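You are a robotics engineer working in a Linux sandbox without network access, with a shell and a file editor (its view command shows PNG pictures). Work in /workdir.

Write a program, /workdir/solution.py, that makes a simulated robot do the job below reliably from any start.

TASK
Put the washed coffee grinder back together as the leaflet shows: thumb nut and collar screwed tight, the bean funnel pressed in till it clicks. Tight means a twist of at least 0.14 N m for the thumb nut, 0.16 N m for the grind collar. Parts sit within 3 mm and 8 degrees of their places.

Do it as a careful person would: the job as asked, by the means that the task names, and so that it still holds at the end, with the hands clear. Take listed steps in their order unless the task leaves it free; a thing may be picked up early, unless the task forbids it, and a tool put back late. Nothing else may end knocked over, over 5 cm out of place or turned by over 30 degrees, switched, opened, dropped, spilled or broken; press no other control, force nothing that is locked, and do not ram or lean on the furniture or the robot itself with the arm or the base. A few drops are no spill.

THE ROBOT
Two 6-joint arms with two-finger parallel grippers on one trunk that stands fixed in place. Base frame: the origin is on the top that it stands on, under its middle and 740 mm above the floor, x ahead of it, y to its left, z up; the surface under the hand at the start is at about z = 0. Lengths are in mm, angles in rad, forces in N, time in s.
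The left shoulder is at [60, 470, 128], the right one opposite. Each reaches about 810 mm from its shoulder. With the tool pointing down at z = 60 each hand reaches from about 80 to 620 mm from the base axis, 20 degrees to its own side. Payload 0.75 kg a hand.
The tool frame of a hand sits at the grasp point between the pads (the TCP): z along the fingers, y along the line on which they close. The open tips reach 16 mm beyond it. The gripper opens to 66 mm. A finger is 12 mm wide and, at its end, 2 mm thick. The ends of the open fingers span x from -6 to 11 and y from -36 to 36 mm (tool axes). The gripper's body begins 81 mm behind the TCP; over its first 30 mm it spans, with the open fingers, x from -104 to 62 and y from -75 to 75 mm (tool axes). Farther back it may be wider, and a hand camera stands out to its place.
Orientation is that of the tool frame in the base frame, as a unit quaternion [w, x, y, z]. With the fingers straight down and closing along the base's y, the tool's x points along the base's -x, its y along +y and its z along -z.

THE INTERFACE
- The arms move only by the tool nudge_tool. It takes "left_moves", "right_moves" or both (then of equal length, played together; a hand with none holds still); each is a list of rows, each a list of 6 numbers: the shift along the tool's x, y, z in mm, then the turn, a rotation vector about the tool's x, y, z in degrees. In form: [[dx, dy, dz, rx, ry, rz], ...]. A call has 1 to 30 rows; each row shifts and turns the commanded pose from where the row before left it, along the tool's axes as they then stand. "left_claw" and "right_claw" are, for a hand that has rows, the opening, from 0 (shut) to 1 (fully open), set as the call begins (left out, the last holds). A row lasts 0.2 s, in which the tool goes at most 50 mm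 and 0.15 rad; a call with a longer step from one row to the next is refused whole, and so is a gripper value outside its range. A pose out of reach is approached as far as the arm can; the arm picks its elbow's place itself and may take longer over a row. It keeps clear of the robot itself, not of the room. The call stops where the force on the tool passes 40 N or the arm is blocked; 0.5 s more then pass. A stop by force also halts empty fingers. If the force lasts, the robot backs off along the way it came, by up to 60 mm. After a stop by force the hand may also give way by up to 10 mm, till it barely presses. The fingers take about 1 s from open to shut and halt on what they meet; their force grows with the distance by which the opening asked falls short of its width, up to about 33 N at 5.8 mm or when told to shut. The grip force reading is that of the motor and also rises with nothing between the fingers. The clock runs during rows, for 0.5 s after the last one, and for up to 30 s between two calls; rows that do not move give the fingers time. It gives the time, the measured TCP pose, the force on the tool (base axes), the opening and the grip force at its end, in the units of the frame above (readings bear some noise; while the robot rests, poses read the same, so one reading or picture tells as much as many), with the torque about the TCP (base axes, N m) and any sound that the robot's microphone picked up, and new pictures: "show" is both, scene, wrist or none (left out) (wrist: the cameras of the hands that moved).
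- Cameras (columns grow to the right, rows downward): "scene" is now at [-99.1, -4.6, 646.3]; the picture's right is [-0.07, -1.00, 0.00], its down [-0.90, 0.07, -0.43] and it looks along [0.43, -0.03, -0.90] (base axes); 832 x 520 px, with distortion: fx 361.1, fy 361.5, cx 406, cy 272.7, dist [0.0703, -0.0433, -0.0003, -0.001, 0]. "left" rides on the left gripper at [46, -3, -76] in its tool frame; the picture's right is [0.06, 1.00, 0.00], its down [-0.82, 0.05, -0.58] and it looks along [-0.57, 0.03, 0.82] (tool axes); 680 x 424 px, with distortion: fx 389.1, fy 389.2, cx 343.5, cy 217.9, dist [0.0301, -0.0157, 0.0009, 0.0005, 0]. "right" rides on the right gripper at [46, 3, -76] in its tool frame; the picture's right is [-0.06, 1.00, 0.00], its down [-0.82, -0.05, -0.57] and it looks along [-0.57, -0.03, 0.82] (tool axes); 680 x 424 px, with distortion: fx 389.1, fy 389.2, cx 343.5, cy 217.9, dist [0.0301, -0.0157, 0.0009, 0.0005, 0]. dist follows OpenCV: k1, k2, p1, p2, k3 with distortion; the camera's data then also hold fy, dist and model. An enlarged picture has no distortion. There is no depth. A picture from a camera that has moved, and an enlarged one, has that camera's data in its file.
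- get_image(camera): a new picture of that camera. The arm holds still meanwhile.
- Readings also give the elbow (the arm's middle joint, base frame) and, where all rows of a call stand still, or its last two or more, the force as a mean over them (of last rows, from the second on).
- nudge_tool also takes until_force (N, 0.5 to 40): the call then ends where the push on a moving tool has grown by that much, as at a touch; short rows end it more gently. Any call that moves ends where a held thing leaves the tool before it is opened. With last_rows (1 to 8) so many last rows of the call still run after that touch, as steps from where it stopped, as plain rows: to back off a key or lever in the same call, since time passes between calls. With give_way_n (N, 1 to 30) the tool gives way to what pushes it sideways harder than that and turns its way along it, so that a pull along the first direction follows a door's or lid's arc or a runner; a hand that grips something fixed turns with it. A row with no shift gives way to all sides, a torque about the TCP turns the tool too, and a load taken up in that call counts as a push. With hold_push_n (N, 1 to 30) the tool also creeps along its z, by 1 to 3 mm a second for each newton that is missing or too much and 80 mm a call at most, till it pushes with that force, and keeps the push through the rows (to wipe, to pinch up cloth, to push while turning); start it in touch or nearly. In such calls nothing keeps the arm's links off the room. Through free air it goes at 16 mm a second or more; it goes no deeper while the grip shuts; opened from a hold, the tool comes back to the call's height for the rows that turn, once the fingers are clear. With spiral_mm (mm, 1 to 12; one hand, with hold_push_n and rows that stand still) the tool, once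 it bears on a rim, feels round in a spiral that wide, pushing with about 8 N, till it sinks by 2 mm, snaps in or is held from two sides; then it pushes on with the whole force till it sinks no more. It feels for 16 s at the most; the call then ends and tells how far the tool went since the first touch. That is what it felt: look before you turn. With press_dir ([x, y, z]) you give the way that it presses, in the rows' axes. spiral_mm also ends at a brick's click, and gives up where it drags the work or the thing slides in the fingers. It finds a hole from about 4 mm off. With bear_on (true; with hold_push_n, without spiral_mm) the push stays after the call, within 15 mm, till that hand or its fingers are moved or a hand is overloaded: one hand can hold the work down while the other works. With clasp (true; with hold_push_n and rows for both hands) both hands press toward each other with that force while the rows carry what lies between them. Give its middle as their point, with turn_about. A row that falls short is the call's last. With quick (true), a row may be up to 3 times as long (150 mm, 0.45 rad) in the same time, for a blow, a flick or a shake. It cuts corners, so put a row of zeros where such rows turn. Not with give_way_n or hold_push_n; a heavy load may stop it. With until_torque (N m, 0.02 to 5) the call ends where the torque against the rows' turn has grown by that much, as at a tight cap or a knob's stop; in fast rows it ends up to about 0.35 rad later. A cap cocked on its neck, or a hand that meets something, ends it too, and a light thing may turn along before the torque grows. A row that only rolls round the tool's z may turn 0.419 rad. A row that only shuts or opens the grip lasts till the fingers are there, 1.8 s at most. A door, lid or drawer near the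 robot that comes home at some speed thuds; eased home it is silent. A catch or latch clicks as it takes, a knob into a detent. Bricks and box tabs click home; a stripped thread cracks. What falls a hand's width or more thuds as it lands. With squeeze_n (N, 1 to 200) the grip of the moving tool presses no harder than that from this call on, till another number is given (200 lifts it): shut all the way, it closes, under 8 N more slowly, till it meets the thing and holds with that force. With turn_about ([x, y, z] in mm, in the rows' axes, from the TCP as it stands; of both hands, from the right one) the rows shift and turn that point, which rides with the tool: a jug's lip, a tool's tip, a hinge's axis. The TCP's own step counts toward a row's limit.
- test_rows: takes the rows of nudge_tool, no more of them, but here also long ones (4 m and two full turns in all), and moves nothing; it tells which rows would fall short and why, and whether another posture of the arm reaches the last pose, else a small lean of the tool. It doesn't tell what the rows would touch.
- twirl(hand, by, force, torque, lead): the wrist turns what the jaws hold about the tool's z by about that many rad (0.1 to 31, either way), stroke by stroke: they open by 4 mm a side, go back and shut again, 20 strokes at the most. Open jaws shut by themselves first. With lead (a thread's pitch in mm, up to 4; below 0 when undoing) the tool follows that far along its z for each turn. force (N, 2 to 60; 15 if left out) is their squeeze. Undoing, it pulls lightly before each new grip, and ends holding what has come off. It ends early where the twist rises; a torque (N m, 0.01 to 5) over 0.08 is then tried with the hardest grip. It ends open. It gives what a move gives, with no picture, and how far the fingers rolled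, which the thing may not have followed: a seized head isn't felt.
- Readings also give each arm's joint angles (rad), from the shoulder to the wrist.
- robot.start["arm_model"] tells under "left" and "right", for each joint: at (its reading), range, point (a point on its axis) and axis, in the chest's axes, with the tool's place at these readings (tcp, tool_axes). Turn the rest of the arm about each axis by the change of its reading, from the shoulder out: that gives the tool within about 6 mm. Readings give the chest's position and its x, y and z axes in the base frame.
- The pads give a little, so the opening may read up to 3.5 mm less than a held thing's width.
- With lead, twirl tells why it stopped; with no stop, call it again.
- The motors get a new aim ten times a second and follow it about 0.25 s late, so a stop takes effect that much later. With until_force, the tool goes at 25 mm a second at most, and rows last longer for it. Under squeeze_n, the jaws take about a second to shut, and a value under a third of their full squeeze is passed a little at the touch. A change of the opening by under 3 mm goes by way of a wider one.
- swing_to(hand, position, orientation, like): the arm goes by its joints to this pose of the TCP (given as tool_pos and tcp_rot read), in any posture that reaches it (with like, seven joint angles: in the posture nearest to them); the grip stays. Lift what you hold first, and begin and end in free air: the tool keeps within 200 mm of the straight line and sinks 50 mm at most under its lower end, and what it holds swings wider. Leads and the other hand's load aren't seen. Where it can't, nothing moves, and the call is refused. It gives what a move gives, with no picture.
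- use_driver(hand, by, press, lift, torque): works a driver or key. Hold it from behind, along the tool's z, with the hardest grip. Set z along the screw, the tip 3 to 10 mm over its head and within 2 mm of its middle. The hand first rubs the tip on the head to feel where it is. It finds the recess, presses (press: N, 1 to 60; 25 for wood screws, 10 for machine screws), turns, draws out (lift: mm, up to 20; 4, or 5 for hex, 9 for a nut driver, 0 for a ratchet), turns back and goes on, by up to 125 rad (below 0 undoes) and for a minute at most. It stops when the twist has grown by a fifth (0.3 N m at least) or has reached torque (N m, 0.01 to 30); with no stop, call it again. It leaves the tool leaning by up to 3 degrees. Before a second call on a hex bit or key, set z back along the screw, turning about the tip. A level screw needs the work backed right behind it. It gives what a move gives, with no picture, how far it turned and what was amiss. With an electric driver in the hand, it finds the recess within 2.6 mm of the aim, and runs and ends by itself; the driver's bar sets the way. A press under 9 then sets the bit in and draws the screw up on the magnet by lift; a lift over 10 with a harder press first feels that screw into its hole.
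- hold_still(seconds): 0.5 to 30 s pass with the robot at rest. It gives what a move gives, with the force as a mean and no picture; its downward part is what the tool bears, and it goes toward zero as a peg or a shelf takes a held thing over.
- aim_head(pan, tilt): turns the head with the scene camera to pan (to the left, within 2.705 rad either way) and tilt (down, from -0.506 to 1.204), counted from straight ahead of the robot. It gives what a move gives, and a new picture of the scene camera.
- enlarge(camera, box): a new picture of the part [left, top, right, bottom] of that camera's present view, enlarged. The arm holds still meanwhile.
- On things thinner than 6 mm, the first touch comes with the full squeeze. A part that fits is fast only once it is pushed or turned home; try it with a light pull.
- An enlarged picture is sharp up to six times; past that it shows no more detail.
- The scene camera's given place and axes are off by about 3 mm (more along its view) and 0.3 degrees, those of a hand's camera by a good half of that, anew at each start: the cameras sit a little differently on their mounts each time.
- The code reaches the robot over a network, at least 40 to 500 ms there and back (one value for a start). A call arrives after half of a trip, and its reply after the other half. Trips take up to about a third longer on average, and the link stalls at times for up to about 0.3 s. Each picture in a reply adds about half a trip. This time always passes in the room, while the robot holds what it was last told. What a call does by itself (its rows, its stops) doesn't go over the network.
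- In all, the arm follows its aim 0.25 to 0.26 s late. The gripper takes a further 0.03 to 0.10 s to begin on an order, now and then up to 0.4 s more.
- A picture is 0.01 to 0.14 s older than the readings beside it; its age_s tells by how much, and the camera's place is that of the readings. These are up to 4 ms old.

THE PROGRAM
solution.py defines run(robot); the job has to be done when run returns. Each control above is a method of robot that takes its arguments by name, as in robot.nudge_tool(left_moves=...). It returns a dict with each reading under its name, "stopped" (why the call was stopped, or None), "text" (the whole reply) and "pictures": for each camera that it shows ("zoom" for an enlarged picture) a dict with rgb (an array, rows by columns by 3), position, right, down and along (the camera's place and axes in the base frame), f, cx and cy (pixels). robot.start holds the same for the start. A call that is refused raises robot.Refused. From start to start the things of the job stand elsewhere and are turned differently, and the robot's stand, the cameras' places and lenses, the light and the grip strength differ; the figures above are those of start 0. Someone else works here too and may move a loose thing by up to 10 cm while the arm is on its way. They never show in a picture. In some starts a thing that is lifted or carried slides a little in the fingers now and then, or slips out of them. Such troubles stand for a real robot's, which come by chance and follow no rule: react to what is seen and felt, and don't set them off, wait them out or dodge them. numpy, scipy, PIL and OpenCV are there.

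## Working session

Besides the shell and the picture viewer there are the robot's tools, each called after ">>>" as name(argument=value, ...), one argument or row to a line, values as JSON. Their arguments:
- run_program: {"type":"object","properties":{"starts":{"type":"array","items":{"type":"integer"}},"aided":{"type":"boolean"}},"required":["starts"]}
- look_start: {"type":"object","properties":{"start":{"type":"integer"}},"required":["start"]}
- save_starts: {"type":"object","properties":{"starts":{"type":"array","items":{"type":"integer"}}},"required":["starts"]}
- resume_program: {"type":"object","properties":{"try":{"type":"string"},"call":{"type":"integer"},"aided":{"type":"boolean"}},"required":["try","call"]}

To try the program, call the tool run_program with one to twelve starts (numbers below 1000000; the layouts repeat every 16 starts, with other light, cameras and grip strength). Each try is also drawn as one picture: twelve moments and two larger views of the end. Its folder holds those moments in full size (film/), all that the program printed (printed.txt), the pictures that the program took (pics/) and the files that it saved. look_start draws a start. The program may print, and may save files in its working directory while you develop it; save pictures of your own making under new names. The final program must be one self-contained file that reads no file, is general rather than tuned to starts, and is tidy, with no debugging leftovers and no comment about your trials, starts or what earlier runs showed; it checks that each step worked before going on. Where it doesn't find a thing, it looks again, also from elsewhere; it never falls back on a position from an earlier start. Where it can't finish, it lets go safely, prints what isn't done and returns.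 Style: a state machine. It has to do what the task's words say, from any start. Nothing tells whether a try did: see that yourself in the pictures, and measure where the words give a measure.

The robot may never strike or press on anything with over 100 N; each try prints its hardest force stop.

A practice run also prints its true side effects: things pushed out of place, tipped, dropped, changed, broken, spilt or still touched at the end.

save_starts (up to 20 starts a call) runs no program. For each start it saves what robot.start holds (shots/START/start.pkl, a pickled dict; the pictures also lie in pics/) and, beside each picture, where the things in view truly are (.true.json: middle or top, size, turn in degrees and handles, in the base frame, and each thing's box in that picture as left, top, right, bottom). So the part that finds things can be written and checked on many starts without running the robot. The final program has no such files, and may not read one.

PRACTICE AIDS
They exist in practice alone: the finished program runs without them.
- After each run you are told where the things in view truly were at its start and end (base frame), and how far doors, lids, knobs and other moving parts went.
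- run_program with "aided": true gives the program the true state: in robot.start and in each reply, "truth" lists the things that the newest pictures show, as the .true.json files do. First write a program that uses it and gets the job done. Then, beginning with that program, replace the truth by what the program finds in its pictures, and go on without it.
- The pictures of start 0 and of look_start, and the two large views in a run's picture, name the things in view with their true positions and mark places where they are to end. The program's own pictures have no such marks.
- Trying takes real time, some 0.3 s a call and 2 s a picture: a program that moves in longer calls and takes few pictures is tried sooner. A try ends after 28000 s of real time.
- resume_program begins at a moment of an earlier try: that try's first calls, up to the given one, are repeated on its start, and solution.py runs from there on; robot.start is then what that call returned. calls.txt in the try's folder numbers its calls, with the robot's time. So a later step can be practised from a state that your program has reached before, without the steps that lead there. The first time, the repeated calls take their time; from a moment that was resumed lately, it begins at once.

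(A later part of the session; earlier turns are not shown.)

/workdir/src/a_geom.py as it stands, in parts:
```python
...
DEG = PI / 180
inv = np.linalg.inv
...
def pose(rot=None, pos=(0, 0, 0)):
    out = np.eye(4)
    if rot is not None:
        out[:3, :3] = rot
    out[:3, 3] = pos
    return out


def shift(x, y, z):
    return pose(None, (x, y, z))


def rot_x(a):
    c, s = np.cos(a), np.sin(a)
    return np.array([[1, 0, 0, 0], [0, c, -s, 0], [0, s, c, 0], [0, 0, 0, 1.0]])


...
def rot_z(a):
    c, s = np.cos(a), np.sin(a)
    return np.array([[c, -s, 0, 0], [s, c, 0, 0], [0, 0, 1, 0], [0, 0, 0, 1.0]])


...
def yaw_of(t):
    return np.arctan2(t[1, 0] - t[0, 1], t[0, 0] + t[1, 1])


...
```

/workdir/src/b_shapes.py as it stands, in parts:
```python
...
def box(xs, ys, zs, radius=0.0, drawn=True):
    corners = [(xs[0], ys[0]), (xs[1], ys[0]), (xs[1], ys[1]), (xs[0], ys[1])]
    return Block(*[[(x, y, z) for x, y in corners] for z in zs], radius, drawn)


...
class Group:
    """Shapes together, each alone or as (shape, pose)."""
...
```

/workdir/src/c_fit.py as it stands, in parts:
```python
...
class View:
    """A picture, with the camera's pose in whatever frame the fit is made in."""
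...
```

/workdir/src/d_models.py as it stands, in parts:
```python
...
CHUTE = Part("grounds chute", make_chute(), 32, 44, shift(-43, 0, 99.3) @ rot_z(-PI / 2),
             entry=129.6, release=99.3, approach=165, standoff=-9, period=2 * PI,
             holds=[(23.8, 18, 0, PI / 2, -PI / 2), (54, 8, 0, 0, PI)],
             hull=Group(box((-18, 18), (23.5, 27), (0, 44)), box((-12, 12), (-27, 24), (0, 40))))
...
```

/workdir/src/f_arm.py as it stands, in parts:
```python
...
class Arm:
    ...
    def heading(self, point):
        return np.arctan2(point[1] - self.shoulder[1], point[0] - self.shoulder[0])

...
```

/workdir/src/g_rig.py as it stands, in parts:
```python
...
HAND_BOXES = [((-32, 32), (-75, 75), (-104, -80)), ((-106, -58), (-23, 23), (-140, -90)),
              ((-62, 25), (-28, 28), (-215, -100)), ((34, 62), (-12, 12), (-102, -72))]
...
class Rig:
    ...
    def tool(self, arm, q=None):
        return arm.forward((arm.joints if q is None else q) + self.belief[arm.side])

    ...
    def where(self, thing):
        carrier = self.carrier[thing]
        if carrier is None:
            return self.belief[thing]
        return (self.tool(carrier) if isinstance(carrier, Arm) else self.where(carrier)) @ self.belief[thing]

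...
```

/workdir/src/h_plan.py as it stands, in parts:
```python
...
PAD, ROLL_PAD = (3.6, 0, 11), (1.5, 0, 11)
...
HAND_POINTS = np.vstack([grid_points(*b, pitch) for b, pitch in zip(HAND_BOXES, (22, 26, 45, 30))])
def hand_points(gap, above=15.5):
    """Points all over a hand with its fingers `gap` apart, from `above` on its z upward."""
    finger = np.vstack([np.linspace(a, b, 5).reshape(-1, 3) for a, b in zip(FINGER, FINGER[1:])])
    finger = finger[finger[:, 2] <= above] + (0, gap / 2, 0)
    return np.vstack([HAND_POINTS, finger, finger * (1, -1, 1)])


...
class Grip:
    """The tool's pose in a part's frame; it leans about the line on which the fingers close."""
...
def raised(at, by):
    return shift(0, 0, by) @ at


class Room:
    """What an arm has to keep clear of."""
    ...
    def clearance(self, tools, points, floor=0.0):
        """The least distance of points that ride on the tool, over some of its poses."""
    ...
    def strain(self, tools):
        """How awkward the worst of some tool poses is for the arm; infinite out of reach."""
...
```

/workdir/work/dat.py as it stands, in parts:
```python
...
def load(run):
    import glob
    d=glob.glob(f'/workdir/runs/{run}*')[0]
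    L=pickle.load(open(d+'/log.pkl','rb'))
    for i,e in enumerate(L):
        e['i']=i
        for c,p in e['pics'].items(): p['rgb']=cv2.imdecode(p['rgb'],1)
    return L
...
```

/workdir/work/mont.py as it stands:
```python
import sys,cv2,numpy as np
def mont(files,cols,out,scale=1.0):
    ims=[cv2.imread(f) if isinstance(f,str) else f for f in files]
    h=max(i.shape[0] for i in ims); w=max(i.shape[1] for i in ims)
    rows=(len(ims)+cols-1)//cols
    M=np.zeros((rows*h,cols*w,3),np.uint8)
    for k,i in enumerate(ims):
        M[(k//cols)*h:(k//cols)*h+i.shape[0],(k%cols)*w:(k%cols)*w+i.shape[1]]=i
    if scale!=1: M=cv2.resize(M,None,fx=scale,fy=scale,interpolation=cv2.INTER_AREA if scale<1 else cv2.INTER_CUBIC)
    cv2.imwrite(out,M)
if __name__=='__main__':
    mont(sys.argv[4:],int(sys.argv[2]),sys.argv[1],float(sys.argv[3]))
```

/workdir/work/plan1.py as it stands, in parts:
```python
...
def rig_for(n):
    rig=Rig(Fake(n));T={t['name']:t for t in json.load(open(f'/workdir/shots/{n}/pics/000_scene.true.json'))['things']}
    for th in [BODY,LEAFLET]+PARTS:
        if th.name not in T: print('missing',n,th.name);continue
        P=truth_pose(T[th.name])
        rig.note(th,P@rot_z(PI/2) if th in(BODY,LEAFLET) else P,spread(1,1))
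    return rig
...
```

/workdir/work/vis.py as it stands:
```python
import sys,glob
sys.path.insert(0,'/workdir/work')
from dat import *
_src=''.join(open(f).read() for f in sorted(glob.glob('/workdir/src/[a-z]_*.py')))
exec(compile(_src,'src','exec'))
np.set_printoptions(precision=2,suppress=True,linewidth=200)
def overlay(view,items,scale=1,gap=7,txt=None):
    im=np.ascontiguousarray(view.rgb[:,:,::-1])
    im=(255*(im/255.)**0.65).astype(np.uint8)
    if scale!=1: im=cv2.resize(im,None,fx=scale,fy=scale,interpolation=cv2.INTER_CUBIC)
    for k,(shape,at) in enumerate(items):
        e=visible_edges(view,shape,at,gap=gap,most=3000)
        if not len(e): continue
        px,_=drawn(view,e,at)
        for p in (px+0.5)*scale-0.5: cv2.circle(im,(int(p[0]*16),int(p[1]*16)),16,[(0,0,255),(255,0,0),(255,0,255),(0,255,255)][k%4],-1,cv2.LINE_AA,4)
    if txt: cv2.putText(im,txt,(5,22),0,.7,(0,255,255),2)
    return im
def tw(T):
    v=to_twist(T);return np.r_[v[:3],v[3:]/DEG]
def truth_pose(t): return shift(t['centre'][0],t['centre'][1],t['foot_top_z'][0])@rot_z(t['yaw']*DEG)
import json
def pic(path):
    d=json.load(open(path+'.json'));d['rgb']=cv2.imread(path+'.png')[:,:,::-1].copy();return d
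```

View /workdir/work/m1.png

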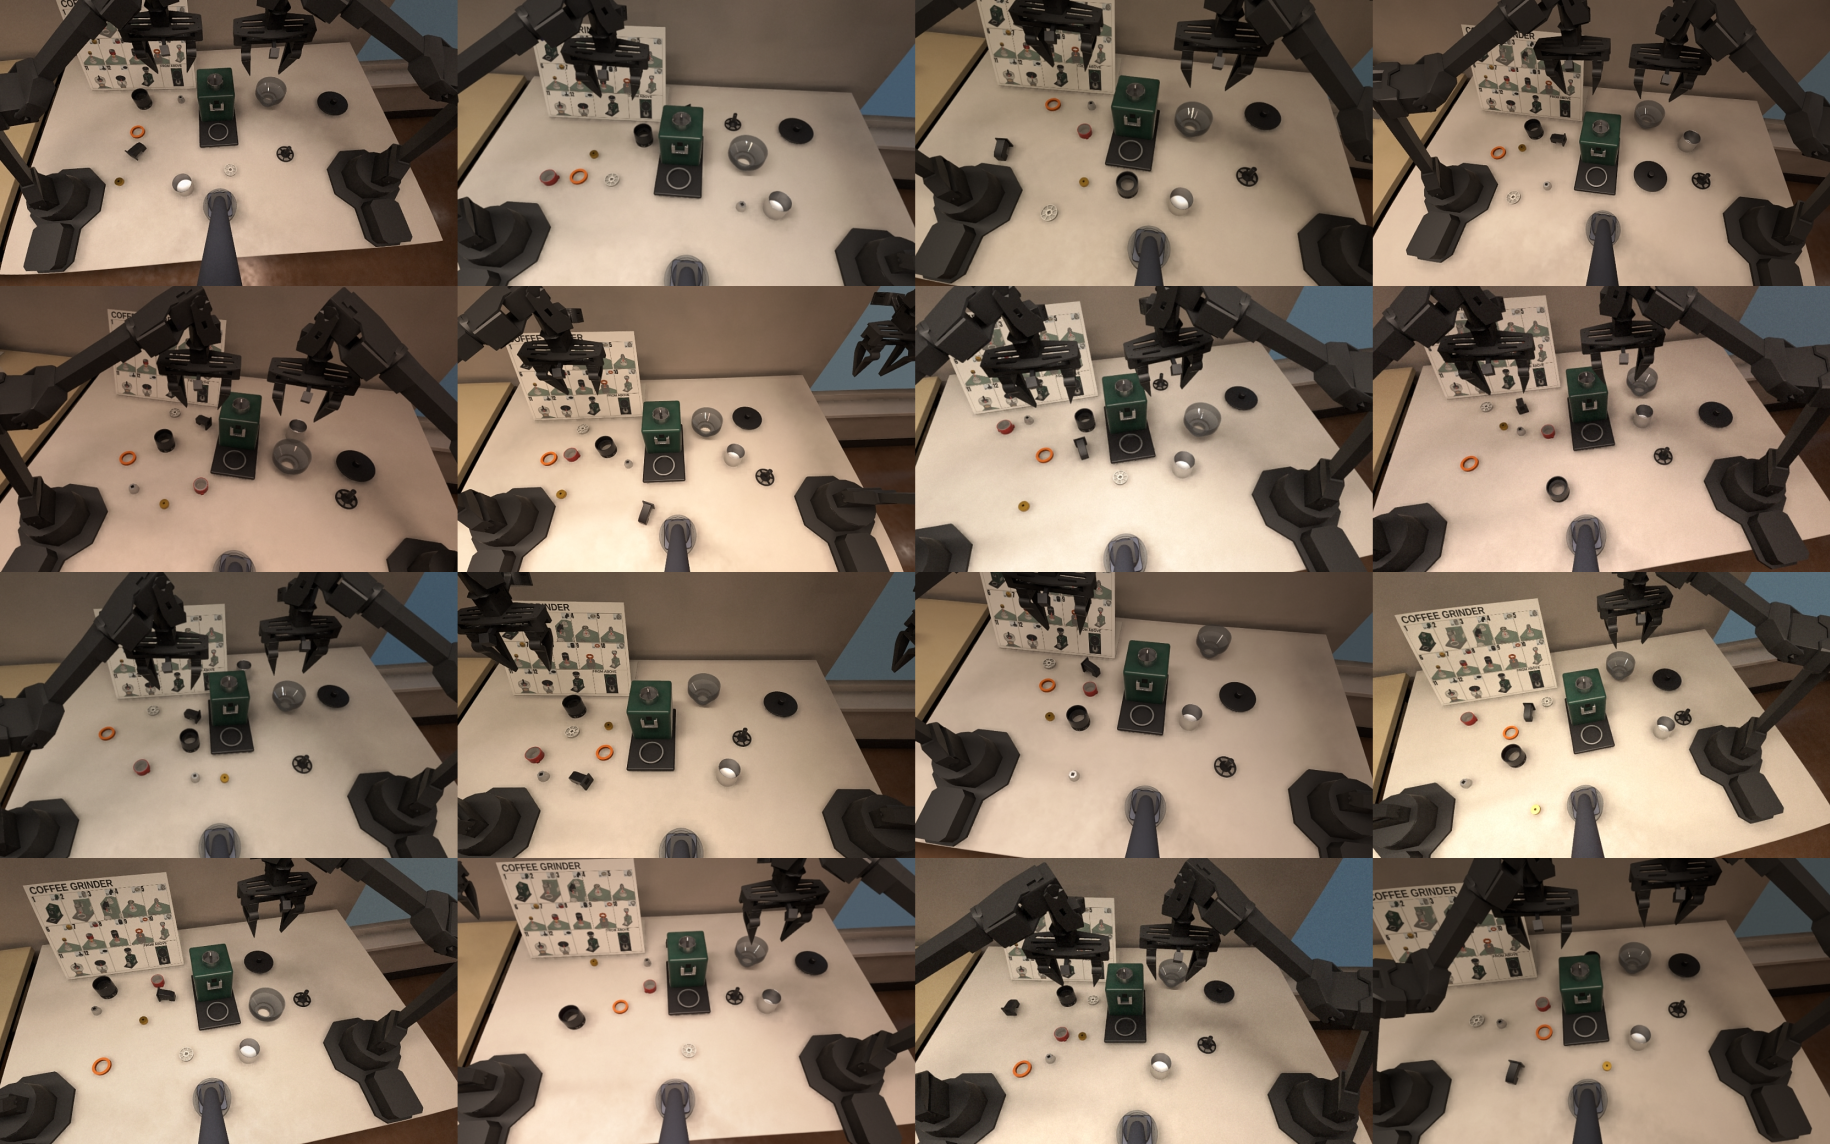

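```bash
cd /workdir && for i in 005 006 011 012; do cat runs/002_start0/pics/${i}_zoom.json; echo; python -c "
import cv2;print(cv2.imread('runs/002_start0/pics/${i}_zoom.png').shape)"; done; grep -n enlarge runs/002_start0/calls.txt | head -8; cat work/plan1.py work/dat.py; head -c 1500 runs/011_start5/calls.txt; python work/mont.py work/m1.png 2 1 runs/011_start{5,10,4,7}/pics/004_scene.png
```

```text
{"position": [-80.2, 29.3, 678.2], "right": [0.3447, -0.9387, 0.0], "down": [-0.6041, -0.2218, -0.7655], "along": [0.7185, 0.2639, -0.6435], "f": 1075.6, "cx": 418.3, "cy": 309.7, "age_s": 0.033}
(518, 832, 3)
{"position": [-80.2, 29.3, 678.2], "right": [0.3447, -0.9387, 0.0], "down": [-0.604, -0.2218, -0.7655], "along": [0.7185, 0.2639, -0.6435], "f": 2322.2, "cx": 709.3, "cy": 592.6, "age_s": 0.02}
(518, 832, 3)
{"position": [-84.5, 0.1, 662.1], "right": [0.0017, -1.0, 0.0], "down": [-0.783, -0.0013, -0.622], "along": [0.622, 0.001, -0.783], "f": 2540.6, "cx": 879.5, "cy": -880.6, "age_s": 0.025}
(518, 832, 3)
{"position": [-84.5, 0.1, 662.1], "right": [0.0017, -1.0, 0.0], "down": [-0.783, -0.0013, -0.622], "along": [0.622, 0.001, -0.783], "f": 2513.6, "cx": 1407.7, "cy": -343.2, "age_s": 0.045}
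(518, 832, 3)
4:4 6.9 s enlarge
5:5 7.1 s enlarge
6:6 7.3 s enlarge
7:7 7.5 s enlarge
8:8 7.8 s enlarge
10:10 9.4 s enlarge
11:11 9.6 s enlarge
12:12 9.8 s enlarge
from vis import *
import json,time
class Fake:
    def __init__(s,n): s.start=pickle.load(open(f'/workdir/shots/{n}/start.pkl','rb'))
def rig_for(n):
    rig=Rig(Fake(n));T={t['name']:t for t in json.load(open(f'/workdir/shots/{n}/pics/000_scene.true.json'))['things']}
    for th in [BODY,LEAFLET]+PARTS:
        if th.name not in T: print('missing',n,th.name);continue
        P=truth_pose(T[th.name])
        rig.note(th,P@rot_z(PI/2) if th in(BODY,LEAFLET) else P,spread(1,1))
    return rig
if __name__=='__main__':
  for n in range(16):
    rig=rig_for(n);out=[];t=time.time()
    for p in PARTS:
        if p in rig.carrier:
            o=grip_options(rig,p,rig.where(p),rig.arms,lambda room,g:best_placing(room,p,g)[0])
            out.append('%s:%s'%(p.name.split()[-1][:3],'NONE    ' if not o else '%s%3d %3.1f'%(o[0][1].side[0],round(np.degrees(np.arcsin(o[0][2][2,0]))*-1),o[0][0])))
        rig.note(p,p.seat,spread(1,1),BODY)
    print(n,' '.join(out),'%.0fs'%(time.time()-t))
import pickle,cv2,numpy as np,sys
sys.path.insert(0,'/workdir/work')
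from mont import mont
def load(run):
    import glob
    d=glob.glob(f'/workdir/runs/{run}*')[0]
    L=pickle.load(open(d+'/log.pkl','rb'))
    for i,e in enumerate(L):
        e['i']=i
        for c,p in e['pics'].items(): p['rgb']=cv2.imdecode(p['rgb'],1)
    return L
def bgr(p): return np.ascontiguousarray(p['rgb'][:,:,::-1])
1 0.1 s get_image
2 3.1 s nudge_tool
3 4.7 s nudge_tool
4 5.8 s aim_head
5 9.0 s nudge_tool
6 9.8 s nudge_tool
7 11.2 s nudge_tool
8 13.2 s nudge_tool
9 14.0 s nudge_tool
10 15.0 s nudge_tool
11 19.0 s nudge_tool
12 22.9 s nudge_tool
13 23.7 s nudge_tool
14 25.2 s nudge_tool
15 27.4 s nudge_tool
16 28.1 s nudge_tool
17 29.1 s nudge_tool
18 34.4 s nudge_tool
19 35.6 s nudge_tool
20 38.2 s nudge_tool
21 38.9 s nudge_tool
22 40.5 s nudge_tool
23 41.2 s nudge_tool
24 42.8 s nudge_tool
25 45.0 s nudge_tool
26 47.5 s nudge_tool
27 47.6 s get_image
28 48.9 s nudge_tool
29 52.8 s nudge_tool
30 53.6 s nudge_tool
31 55.1 s nudge_tool
32 55.9 s nudge_tool
33 57.3 s nudge_tool
34 58.6 s nudge_tool
35 60.3 s nudge_tool
36 61.9 s nudge_tool
37 62.6 s nudge_tool
38 67.5 s nudge_tool
39 68.3 s nudge_tool
40 70.0 s nudge_tool
41 70.8 s nudge_tool
42 72.3 s nudge_tool
43 73.5 s nudge_tool
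44 74.9 s nudge_tool
45 76.2 s nudge_tool
46 77.6 s nudge_tool
47 79.4 s nudge_tool
48 85.1 s nudge_tool
49 86.7 s nudge_tool
50 87.7 s nudge_tool
51 89.5 s nudge_tool
52 90.2 s nudge_tool
53 92.1 s nudge_tool
54 95.7 s nudge_tool
55 96.5 s nudge_tool
56 97.9 s nudge_tool
57 98.6 s nudge_tool
58 99.9 s nudge_tool
59 101.1 s nudge_tool
60 102.7 s nudge_tool
61 103.8 s nudge_tool
62 105.0 s nudge_tool
63 106.2 s nudge_tool
64 107.7 s nudge_tool
65 108.5 s nudge_tool
66 114.8 s nudge_tool
67 115.6 s nudge_tool
68 117.0 s nudge_tool
69 118.6 s nudge_tool
70 119.3 s nudge_tool
71 120.8 s nudge_tool
72 122.0 s nudg[ WARN:0@0.046] global loadsave.cpp:275 findDecoder imread_('runs/011_start4/pics/004_scene.png'): can't open/read file: check file path/integrity
[ WARN:0@0.046] global loadsave.cpp:275 findDecoder imread_('runs/011_start7/pics/004_scene.png'): can't open/read file: check file path/integrity
Traceback (most recent call last):
  File "/workdir/work/mont.py", line 12, in <module>
    mont(sys.argv[4:],int(sys.argv[2]),sys.argv[1],float(sys.argv[3]))
    ~~~~^^^^^^^^^^^^^^^^^^^^^^^^^^^^^^^^^^^^^^^^^^^^^^^^^^^^^^^^^^^^^^
  File "/workdir/work/mont.py", line 4, in mont
    h=max(i.shape[0] for i in ims); w=max(i.shape[1] for i in ims)
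  File "/workdir/work/mont.py", line 4, in <genexpr>
    h=max(i.shape[0] for i in ims); w=max(i.shape[1] for i in ims)
          ^^^^^^^
AttributeError: 'NoneType' object has no attribute 'shape'
```

View /workdir/work/m1.png

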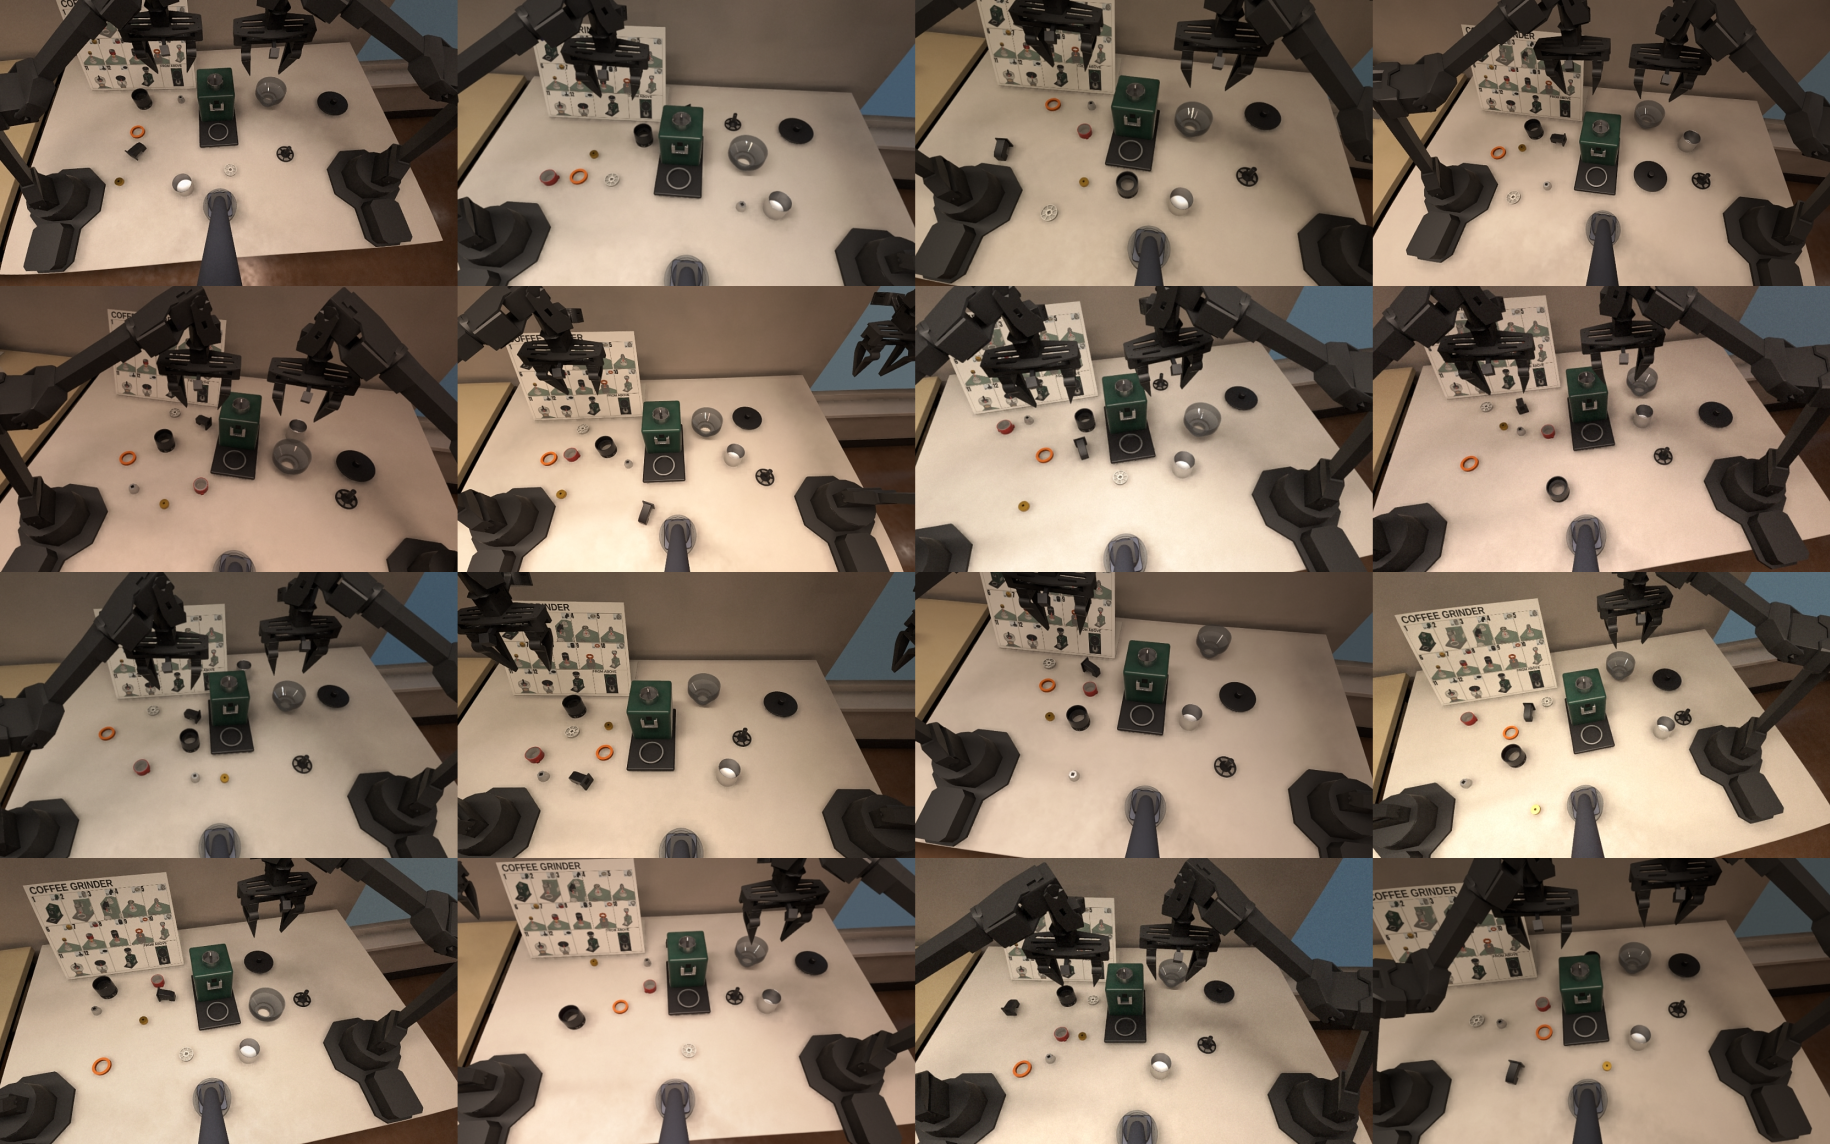

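```bash
cd /workdir && python work/mont.py work/m1.png 2 1 $(for s in 5 10 4 7; do ls runs/011_start$s/pics/*scene.png | sed -n 3p; done); python - <<'E'
import json
for n in (1,13,0,3,15):
    d=json.load(open(f'/workdir/shots/{n}/pics/000_scene.true.json'))
    print(n,[ (t['name'],t['centre'],t['yaw']) for t in d['things'] if t['name'] in('grounds chute','leaflet','grinder body')])
print([t for t in d['things'] if t['name']=='leaflet'])
E
```

```text
1 [('grounds chute', [526.0, 22.0, 22.0], -54.0), ('grinder body', [325.0, 40.0, 99.0], -90.0), ('leaflet', [588.0, 320.0, 133.0], -89.0)]
13 [('grounds chute', [577.0, -21.0, 22.0], 171.0), ('grinder body', [375.0, -60.0, 99.0], -90.0), ('leaflet', [637.0, 300.0, 133.0], -90.0)]
0 [('grounds chute', [210.0, 274.0, 22.0], 54.0), ('grinder body', [325.0, -10.0, 99.0], -90.0), ('leaflet', [588.0, 276.0, 133.0], -92.0)]
3 [('grounds chute', [297.0, 204.0, 22.0], 171.0), ('grinder body', [225.0, 40.0, 99.0], -90.0), ('leaflet', [499.0, 340.0, 133.0], -90.0)]
15 [('grounds chute', [94.0, 197.0, 22.0], -108.0), ('grinder body', [275.0, -10.0, 99.0], -90.0), ('leaflet', [522.0, 357.0, 133.0], -88.0)]
[{'name': 'leaflet', 'centre': [522.0, 357.0, 133.0], 'size': [420.0, 193.0, 265.0], 'yaw': -88.0, 'tilt': 0, 'foot_top_z': [0.0, 265.0], 'box': [-25, 47, 300, 235]}]
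```

View /workdir/work/m1.png

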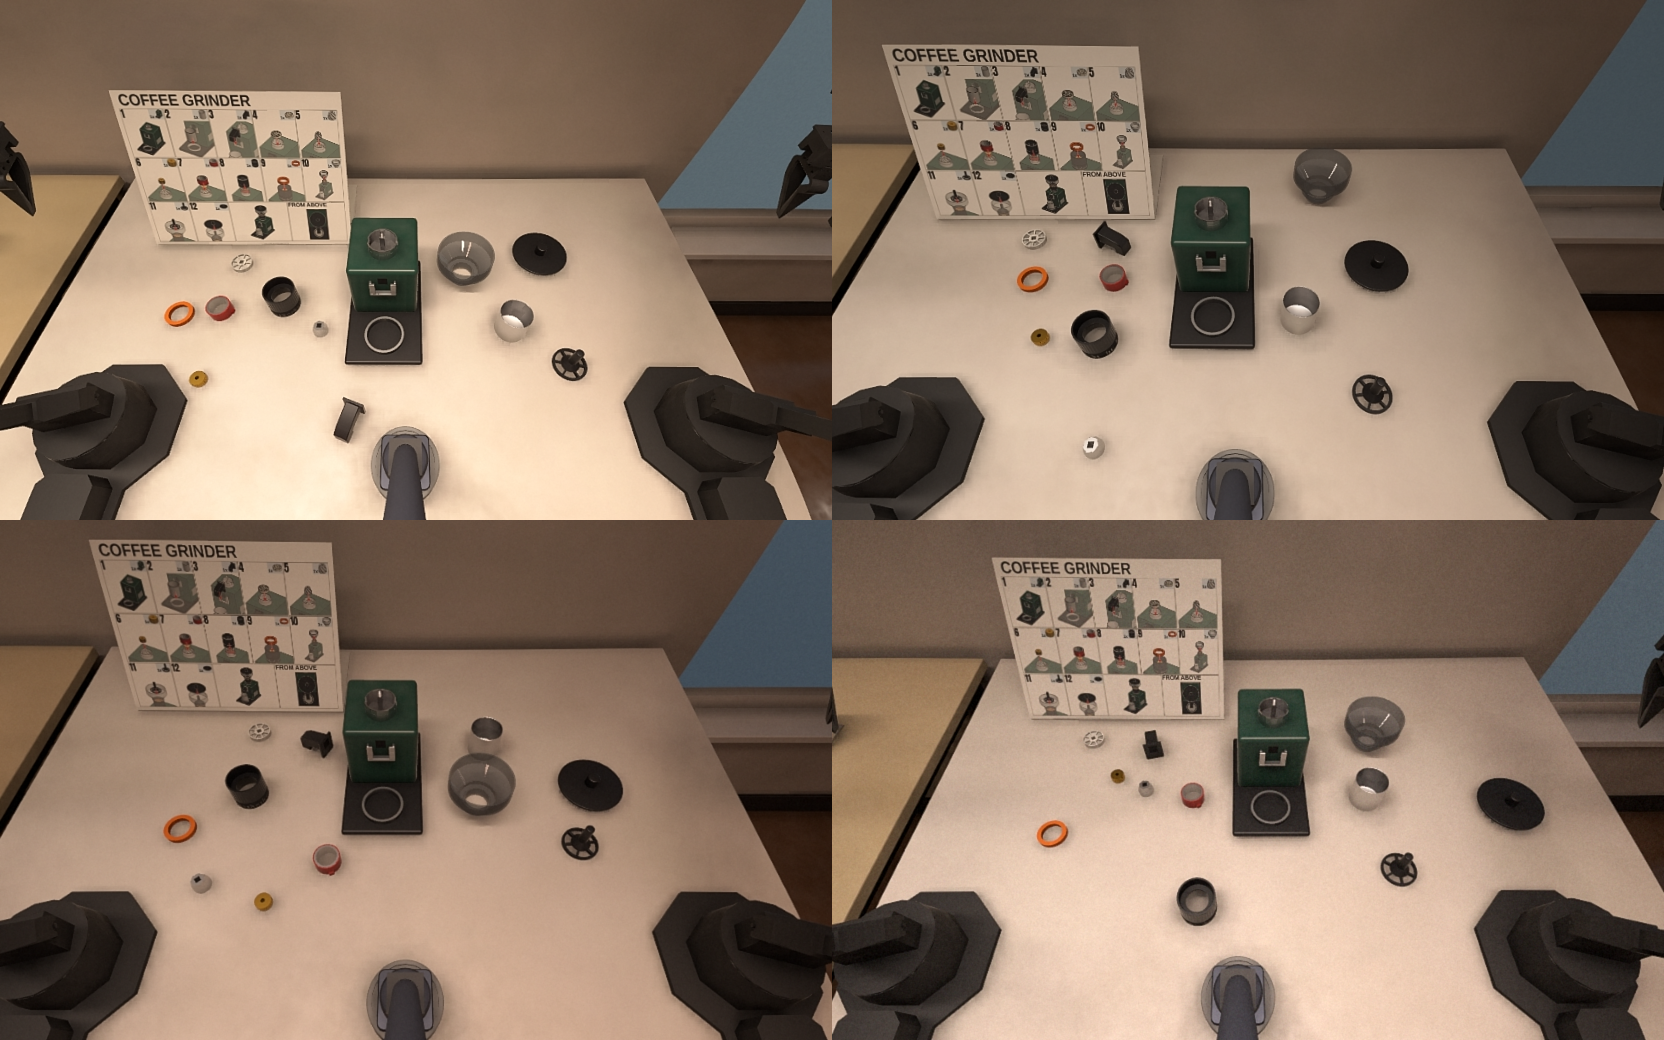

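```bash
cd /workdir && cat > work/t4.py <<'E'
from plan1 import *
for n in (1,13):
    rig=rig_for(n);at=rig.where(CHUTE);print(n,'chute yaw',round(yaw_of(at)/DEG))
    for arm in rig.arms:
        room=Room(rig,arm,[CHUTE]);print(arm.side,'heading',round(arm.heading(at[:3,3])/DEG))
        for side in (0,-15,15):
          out=[]
          for yaw in range(-180,180,15):
            best=None
            for lean in range(-48,56,4):
                g=Grip(CHUTE,(23.8,18,0),yaw*DEG-yaw_of(at),lean*DEG)
                T=at@g.pose@shift(*PAD)@rot_x(side*DEG)@inv(shift(*PAD))
                tools=[T,raised(T,g.rise)]
                s=room.strain(tools)
                if s<np.inf:
                    c=room.clearance(tools,hand_points(50),-25)
                    if best is None or c>best[0]: best=(c,lean,s)
            if best and best[0]>0: out.append('%d:c%.0f l%d s%.1f'%(yaw,*best))
          print('  side',side,' | '.join(out))
E
python work/t4.py
```

```text
1 chute yaw -54
left heading -44
  side 0 
  side -15 
  side 15 0:c4 l16 s0.2 | 15:c4 l12 s0.9
right heading 47
  side 0 -105:c1 l-32 s0.8 | -90:c1 l-40 s1.2 | 75:c3 l32 s1.1 | 90:c16 l40 s1.5
  side -15 -75:c2 l-36 s0.5 | 15:c1 l24 s0.8 | 60:c10 l40 s0.5 | 75:c25 l48 s1.2
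  side 15 -120:c6 l-32 s1.7 | -105:c1 l-44 s1.6 | 105:c14 l52 s0.8
13 chute yaw 171
left heading -44
  side 0 
  side -15 
  side 15 
right heading 41
  side 0 -90:c17 l-48 s2.1 | 90:c17 l52 s1.8
  side -15 -75:c6 l-48 s1.0 | 60:c2 l40 s1.5
  side 15 105:c6 l52 s1.1
```

```bash
cd /workdir && cat > work/t5.py <<'E'
from plan1 import *
ims=[]
for n in (0,6,14,8):
    rig=rig_for(n);v=View(rig.reply['pictures']['scene'])
    items=[(Group(*[box(*b) for b in HAND_BOXES]),rig.tool(a)) for a in rig.arms]
    im=overlay(v,items,scale=2,gap=2)
    ims.append(im[:420,300:1400])
mont(ims,2,'work/m1.png',0.9)
E
python work/t5.py; ls runs/011_start5/film | head -20
```

```text
missing 6 leaflet
missing 14 leaflet
00_0s.png
01_34s.png
02_53s.png
03_90s.png
04_130s.png
05_161s.png
06_236s.png
07_300s.png
08_423s.png
09_585s.png
10_649s.png
11_759s.png
```

View /workdir/work/m1.png

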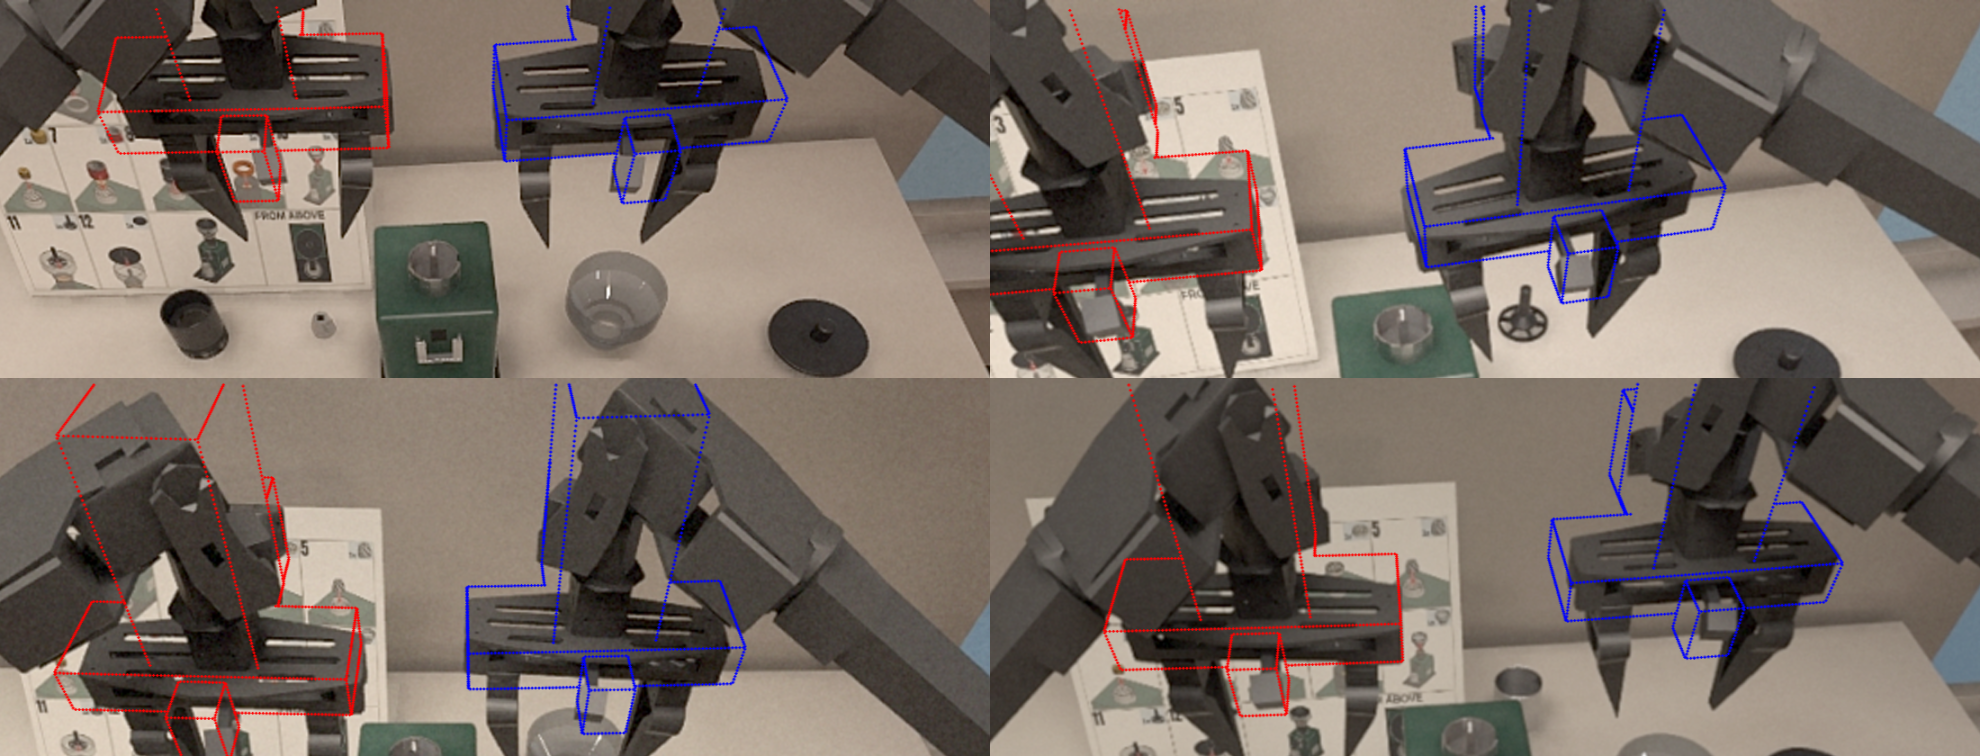

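```bash
cd /workdir && cat > work/t4.py <<'E'
from plan1 import *
import vis
HP=vis.HAND_POINTS.copy()
k=(HP[:,2]>=-104)&(np.abs(HP[:,0])<=32)
HP[k,0]*=1-(12/32)*np.clip((np.abs(HP[k,1])-20)/55,0,1)
vis.HAND_POINTS=HP
for n in (1,13):
    rig=rig_for(n);at=rig.where(CHUTE);print(n,'chute yaw',round(yaw_of(at)/DEG))
    for arm in rig.arms:
        room=Room(rig,arm,[CHUTE]);res=[]
        for turn in (0,90,180,270):
          for dy in (-30,-20,-10,0,10,20,30):
            for side in (-20,-10,0,10,20):
              for along_ in ((-12,0,12) if turn%180 else (0,)):
                for lean in (-48,-40,-32,8,16,24,32,40,48,56):
                    g=Grip(CHUTE,(23.8,22,0),turn*DEG,lean*DEG)
                    P=shift(0,0,25)@rot_z((turn+dy)*DEG)@rot_x(side*DEG)@rot_z(-turn*DEG)@shift(0,0,-25)
                    T=at@shift(0,along_,0)@P@g.pose
                    tools=[T,raised(T,g.rise)]
                    s=room.strain(tools)
                    if s<2.2:
                        c=room.clearance(tools,hand_points(50 if turn%180 else 66),-25)
                        if c>3: res.append((round(np.hypot(dy,side)),round(c),turn,dy,side,along_,lean,round(s,1)))
        print(arm.side)
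        for m in sorted(set(r[0] for r in res)):
            print('  ',sorted([r for r in res if r[0]==m],key=lambda r:-r[1])[:3])
E
time python work/t4.py
```

```text
1 chute yaw -54
left
   [(36, 3, 90, -30, -20, -12, 8, np.float64(0.3))]
right
   [(10, 6, 90, 0, 10, 12, 32, np.float64(0.4))]
   [(14, 7, 90, 10, 10, 12, 32, np.float64(0.7))]
   [(20, 20, 90, 0, 20, 0, 24, np.float64(1.4)), (20, 17, 90, 0, 20, 12, 32, np.float64(0.2)), (20, 10, 90, 0, 20, -12, 24, np.float64(0.3))]
   [(22, 28, 180, -20, -10, 0, 48, np.float64(1.6)), (22, 28, 180, -20, -10, 0, 56, np.float64(1.7)), (22, 27, 0, -10, 20, 0, -40, np.float64(1.3))]
   [(28, 23, 180, -20, -20, 0, 56, np.float64(1.1)), (28, 18, 180, -20, -20, 0, 48, np.float64(0.8)), (28, 17, 90, 20, 20, 0, 32, np.float64(1.2))]
   [(30, 26, 180, -30, 0, 0, 56, np.float64(1.2)), (30, 22, 180, -30, 0, 0, 48, np.float64(1.6)), (30, 4, 0, -30, 0, 0, -48, np.float64(1.4))]
   [(32, 22, 180, -30, -10, 0, 56, np.float64(0.9)), (32, 19, 180, -30, -10, 0, 48, np.float64(0.7)), (32, 11, 90, 30, 10, 12, 40, np.float64(0.5))]
   [(36, 20, 90, 30, 20, 12, 48, np.float64(0.7)), (36, 17, 90, 30, 20, 0, 40, np.float64(0.7)), (36, 15, 90, 30, 20, 12, 56, np.float64(0.9))]
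13 chute yaw 171
left
   [(22, 6, 90, 10, 20, -12, 32, np.float64(1.2)), (22, 6, 90, 10, 20, 12, 40, np.float64(1.2)), (22, 5, 90, 20, 10, 0, 48, np.float64(0.7))]
   [(28, 8, 90, 20, 20, 12, 56, np.float64(1.0)), (28, 7, 90, 20, 20, 0, 48, np.float64(0.5)), (28, 6, 90, 20, 20, -12, 40, np.float64(0.3))]
right
   [(0, 5, 270, 0, 0, -12, 48, np.float64(1.0)), (0, 4, 90, 0, 0, -12, -48, np.float64(1.0)), (0, 4, 90, 0, 0, 0, -40, np.float64(1.3))]
   [(10, 18, 270, 10, 0, 0, 56, np.float64(1.8)), (10, 16, 90, 10, 0, 12, -48, np.float64(1.5)), (10, 16, 270, 10, 0, 12, 48, np.float64(1.7))]
   [(14, 6, 270, 10, -10, -12, 56, np.float64(1.2)), (14, 5, 90, -10, -10, 0, -40, np.float64(1.4)), (14, 5, 90, 10, 10, -12, -48, np.float64(1.0))]
   [(22, 17, 270, 20, -10, 12, 56, np.float64(1.9)), (22, 16, 270, -10, 20, 0, 48, np.float64(1.5)), (22, 15, 90, -10, -20, -12, -48, np.float64(2.0))]
   [(28, 13, 270, -20, 20, 0, 40, np.float64(1.4)), (28, 11, 90, -20, -20, -12, -40, np.float64(1.9)), (28, 11, 270, -20, 20, 12, 40, np.float64(0.7))]
   [(36, 17, 270, 30, -20, 12, 48, np.float64(1.9)), (36, 14, 90, 30, 20, 12, -40, np.float64(1.4)), (36, 13, 270, -30, 20, 12, 32, np.float64(1.2))]
real	0m2.871s
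user	0m2.770s
sys	0m0.059s
```

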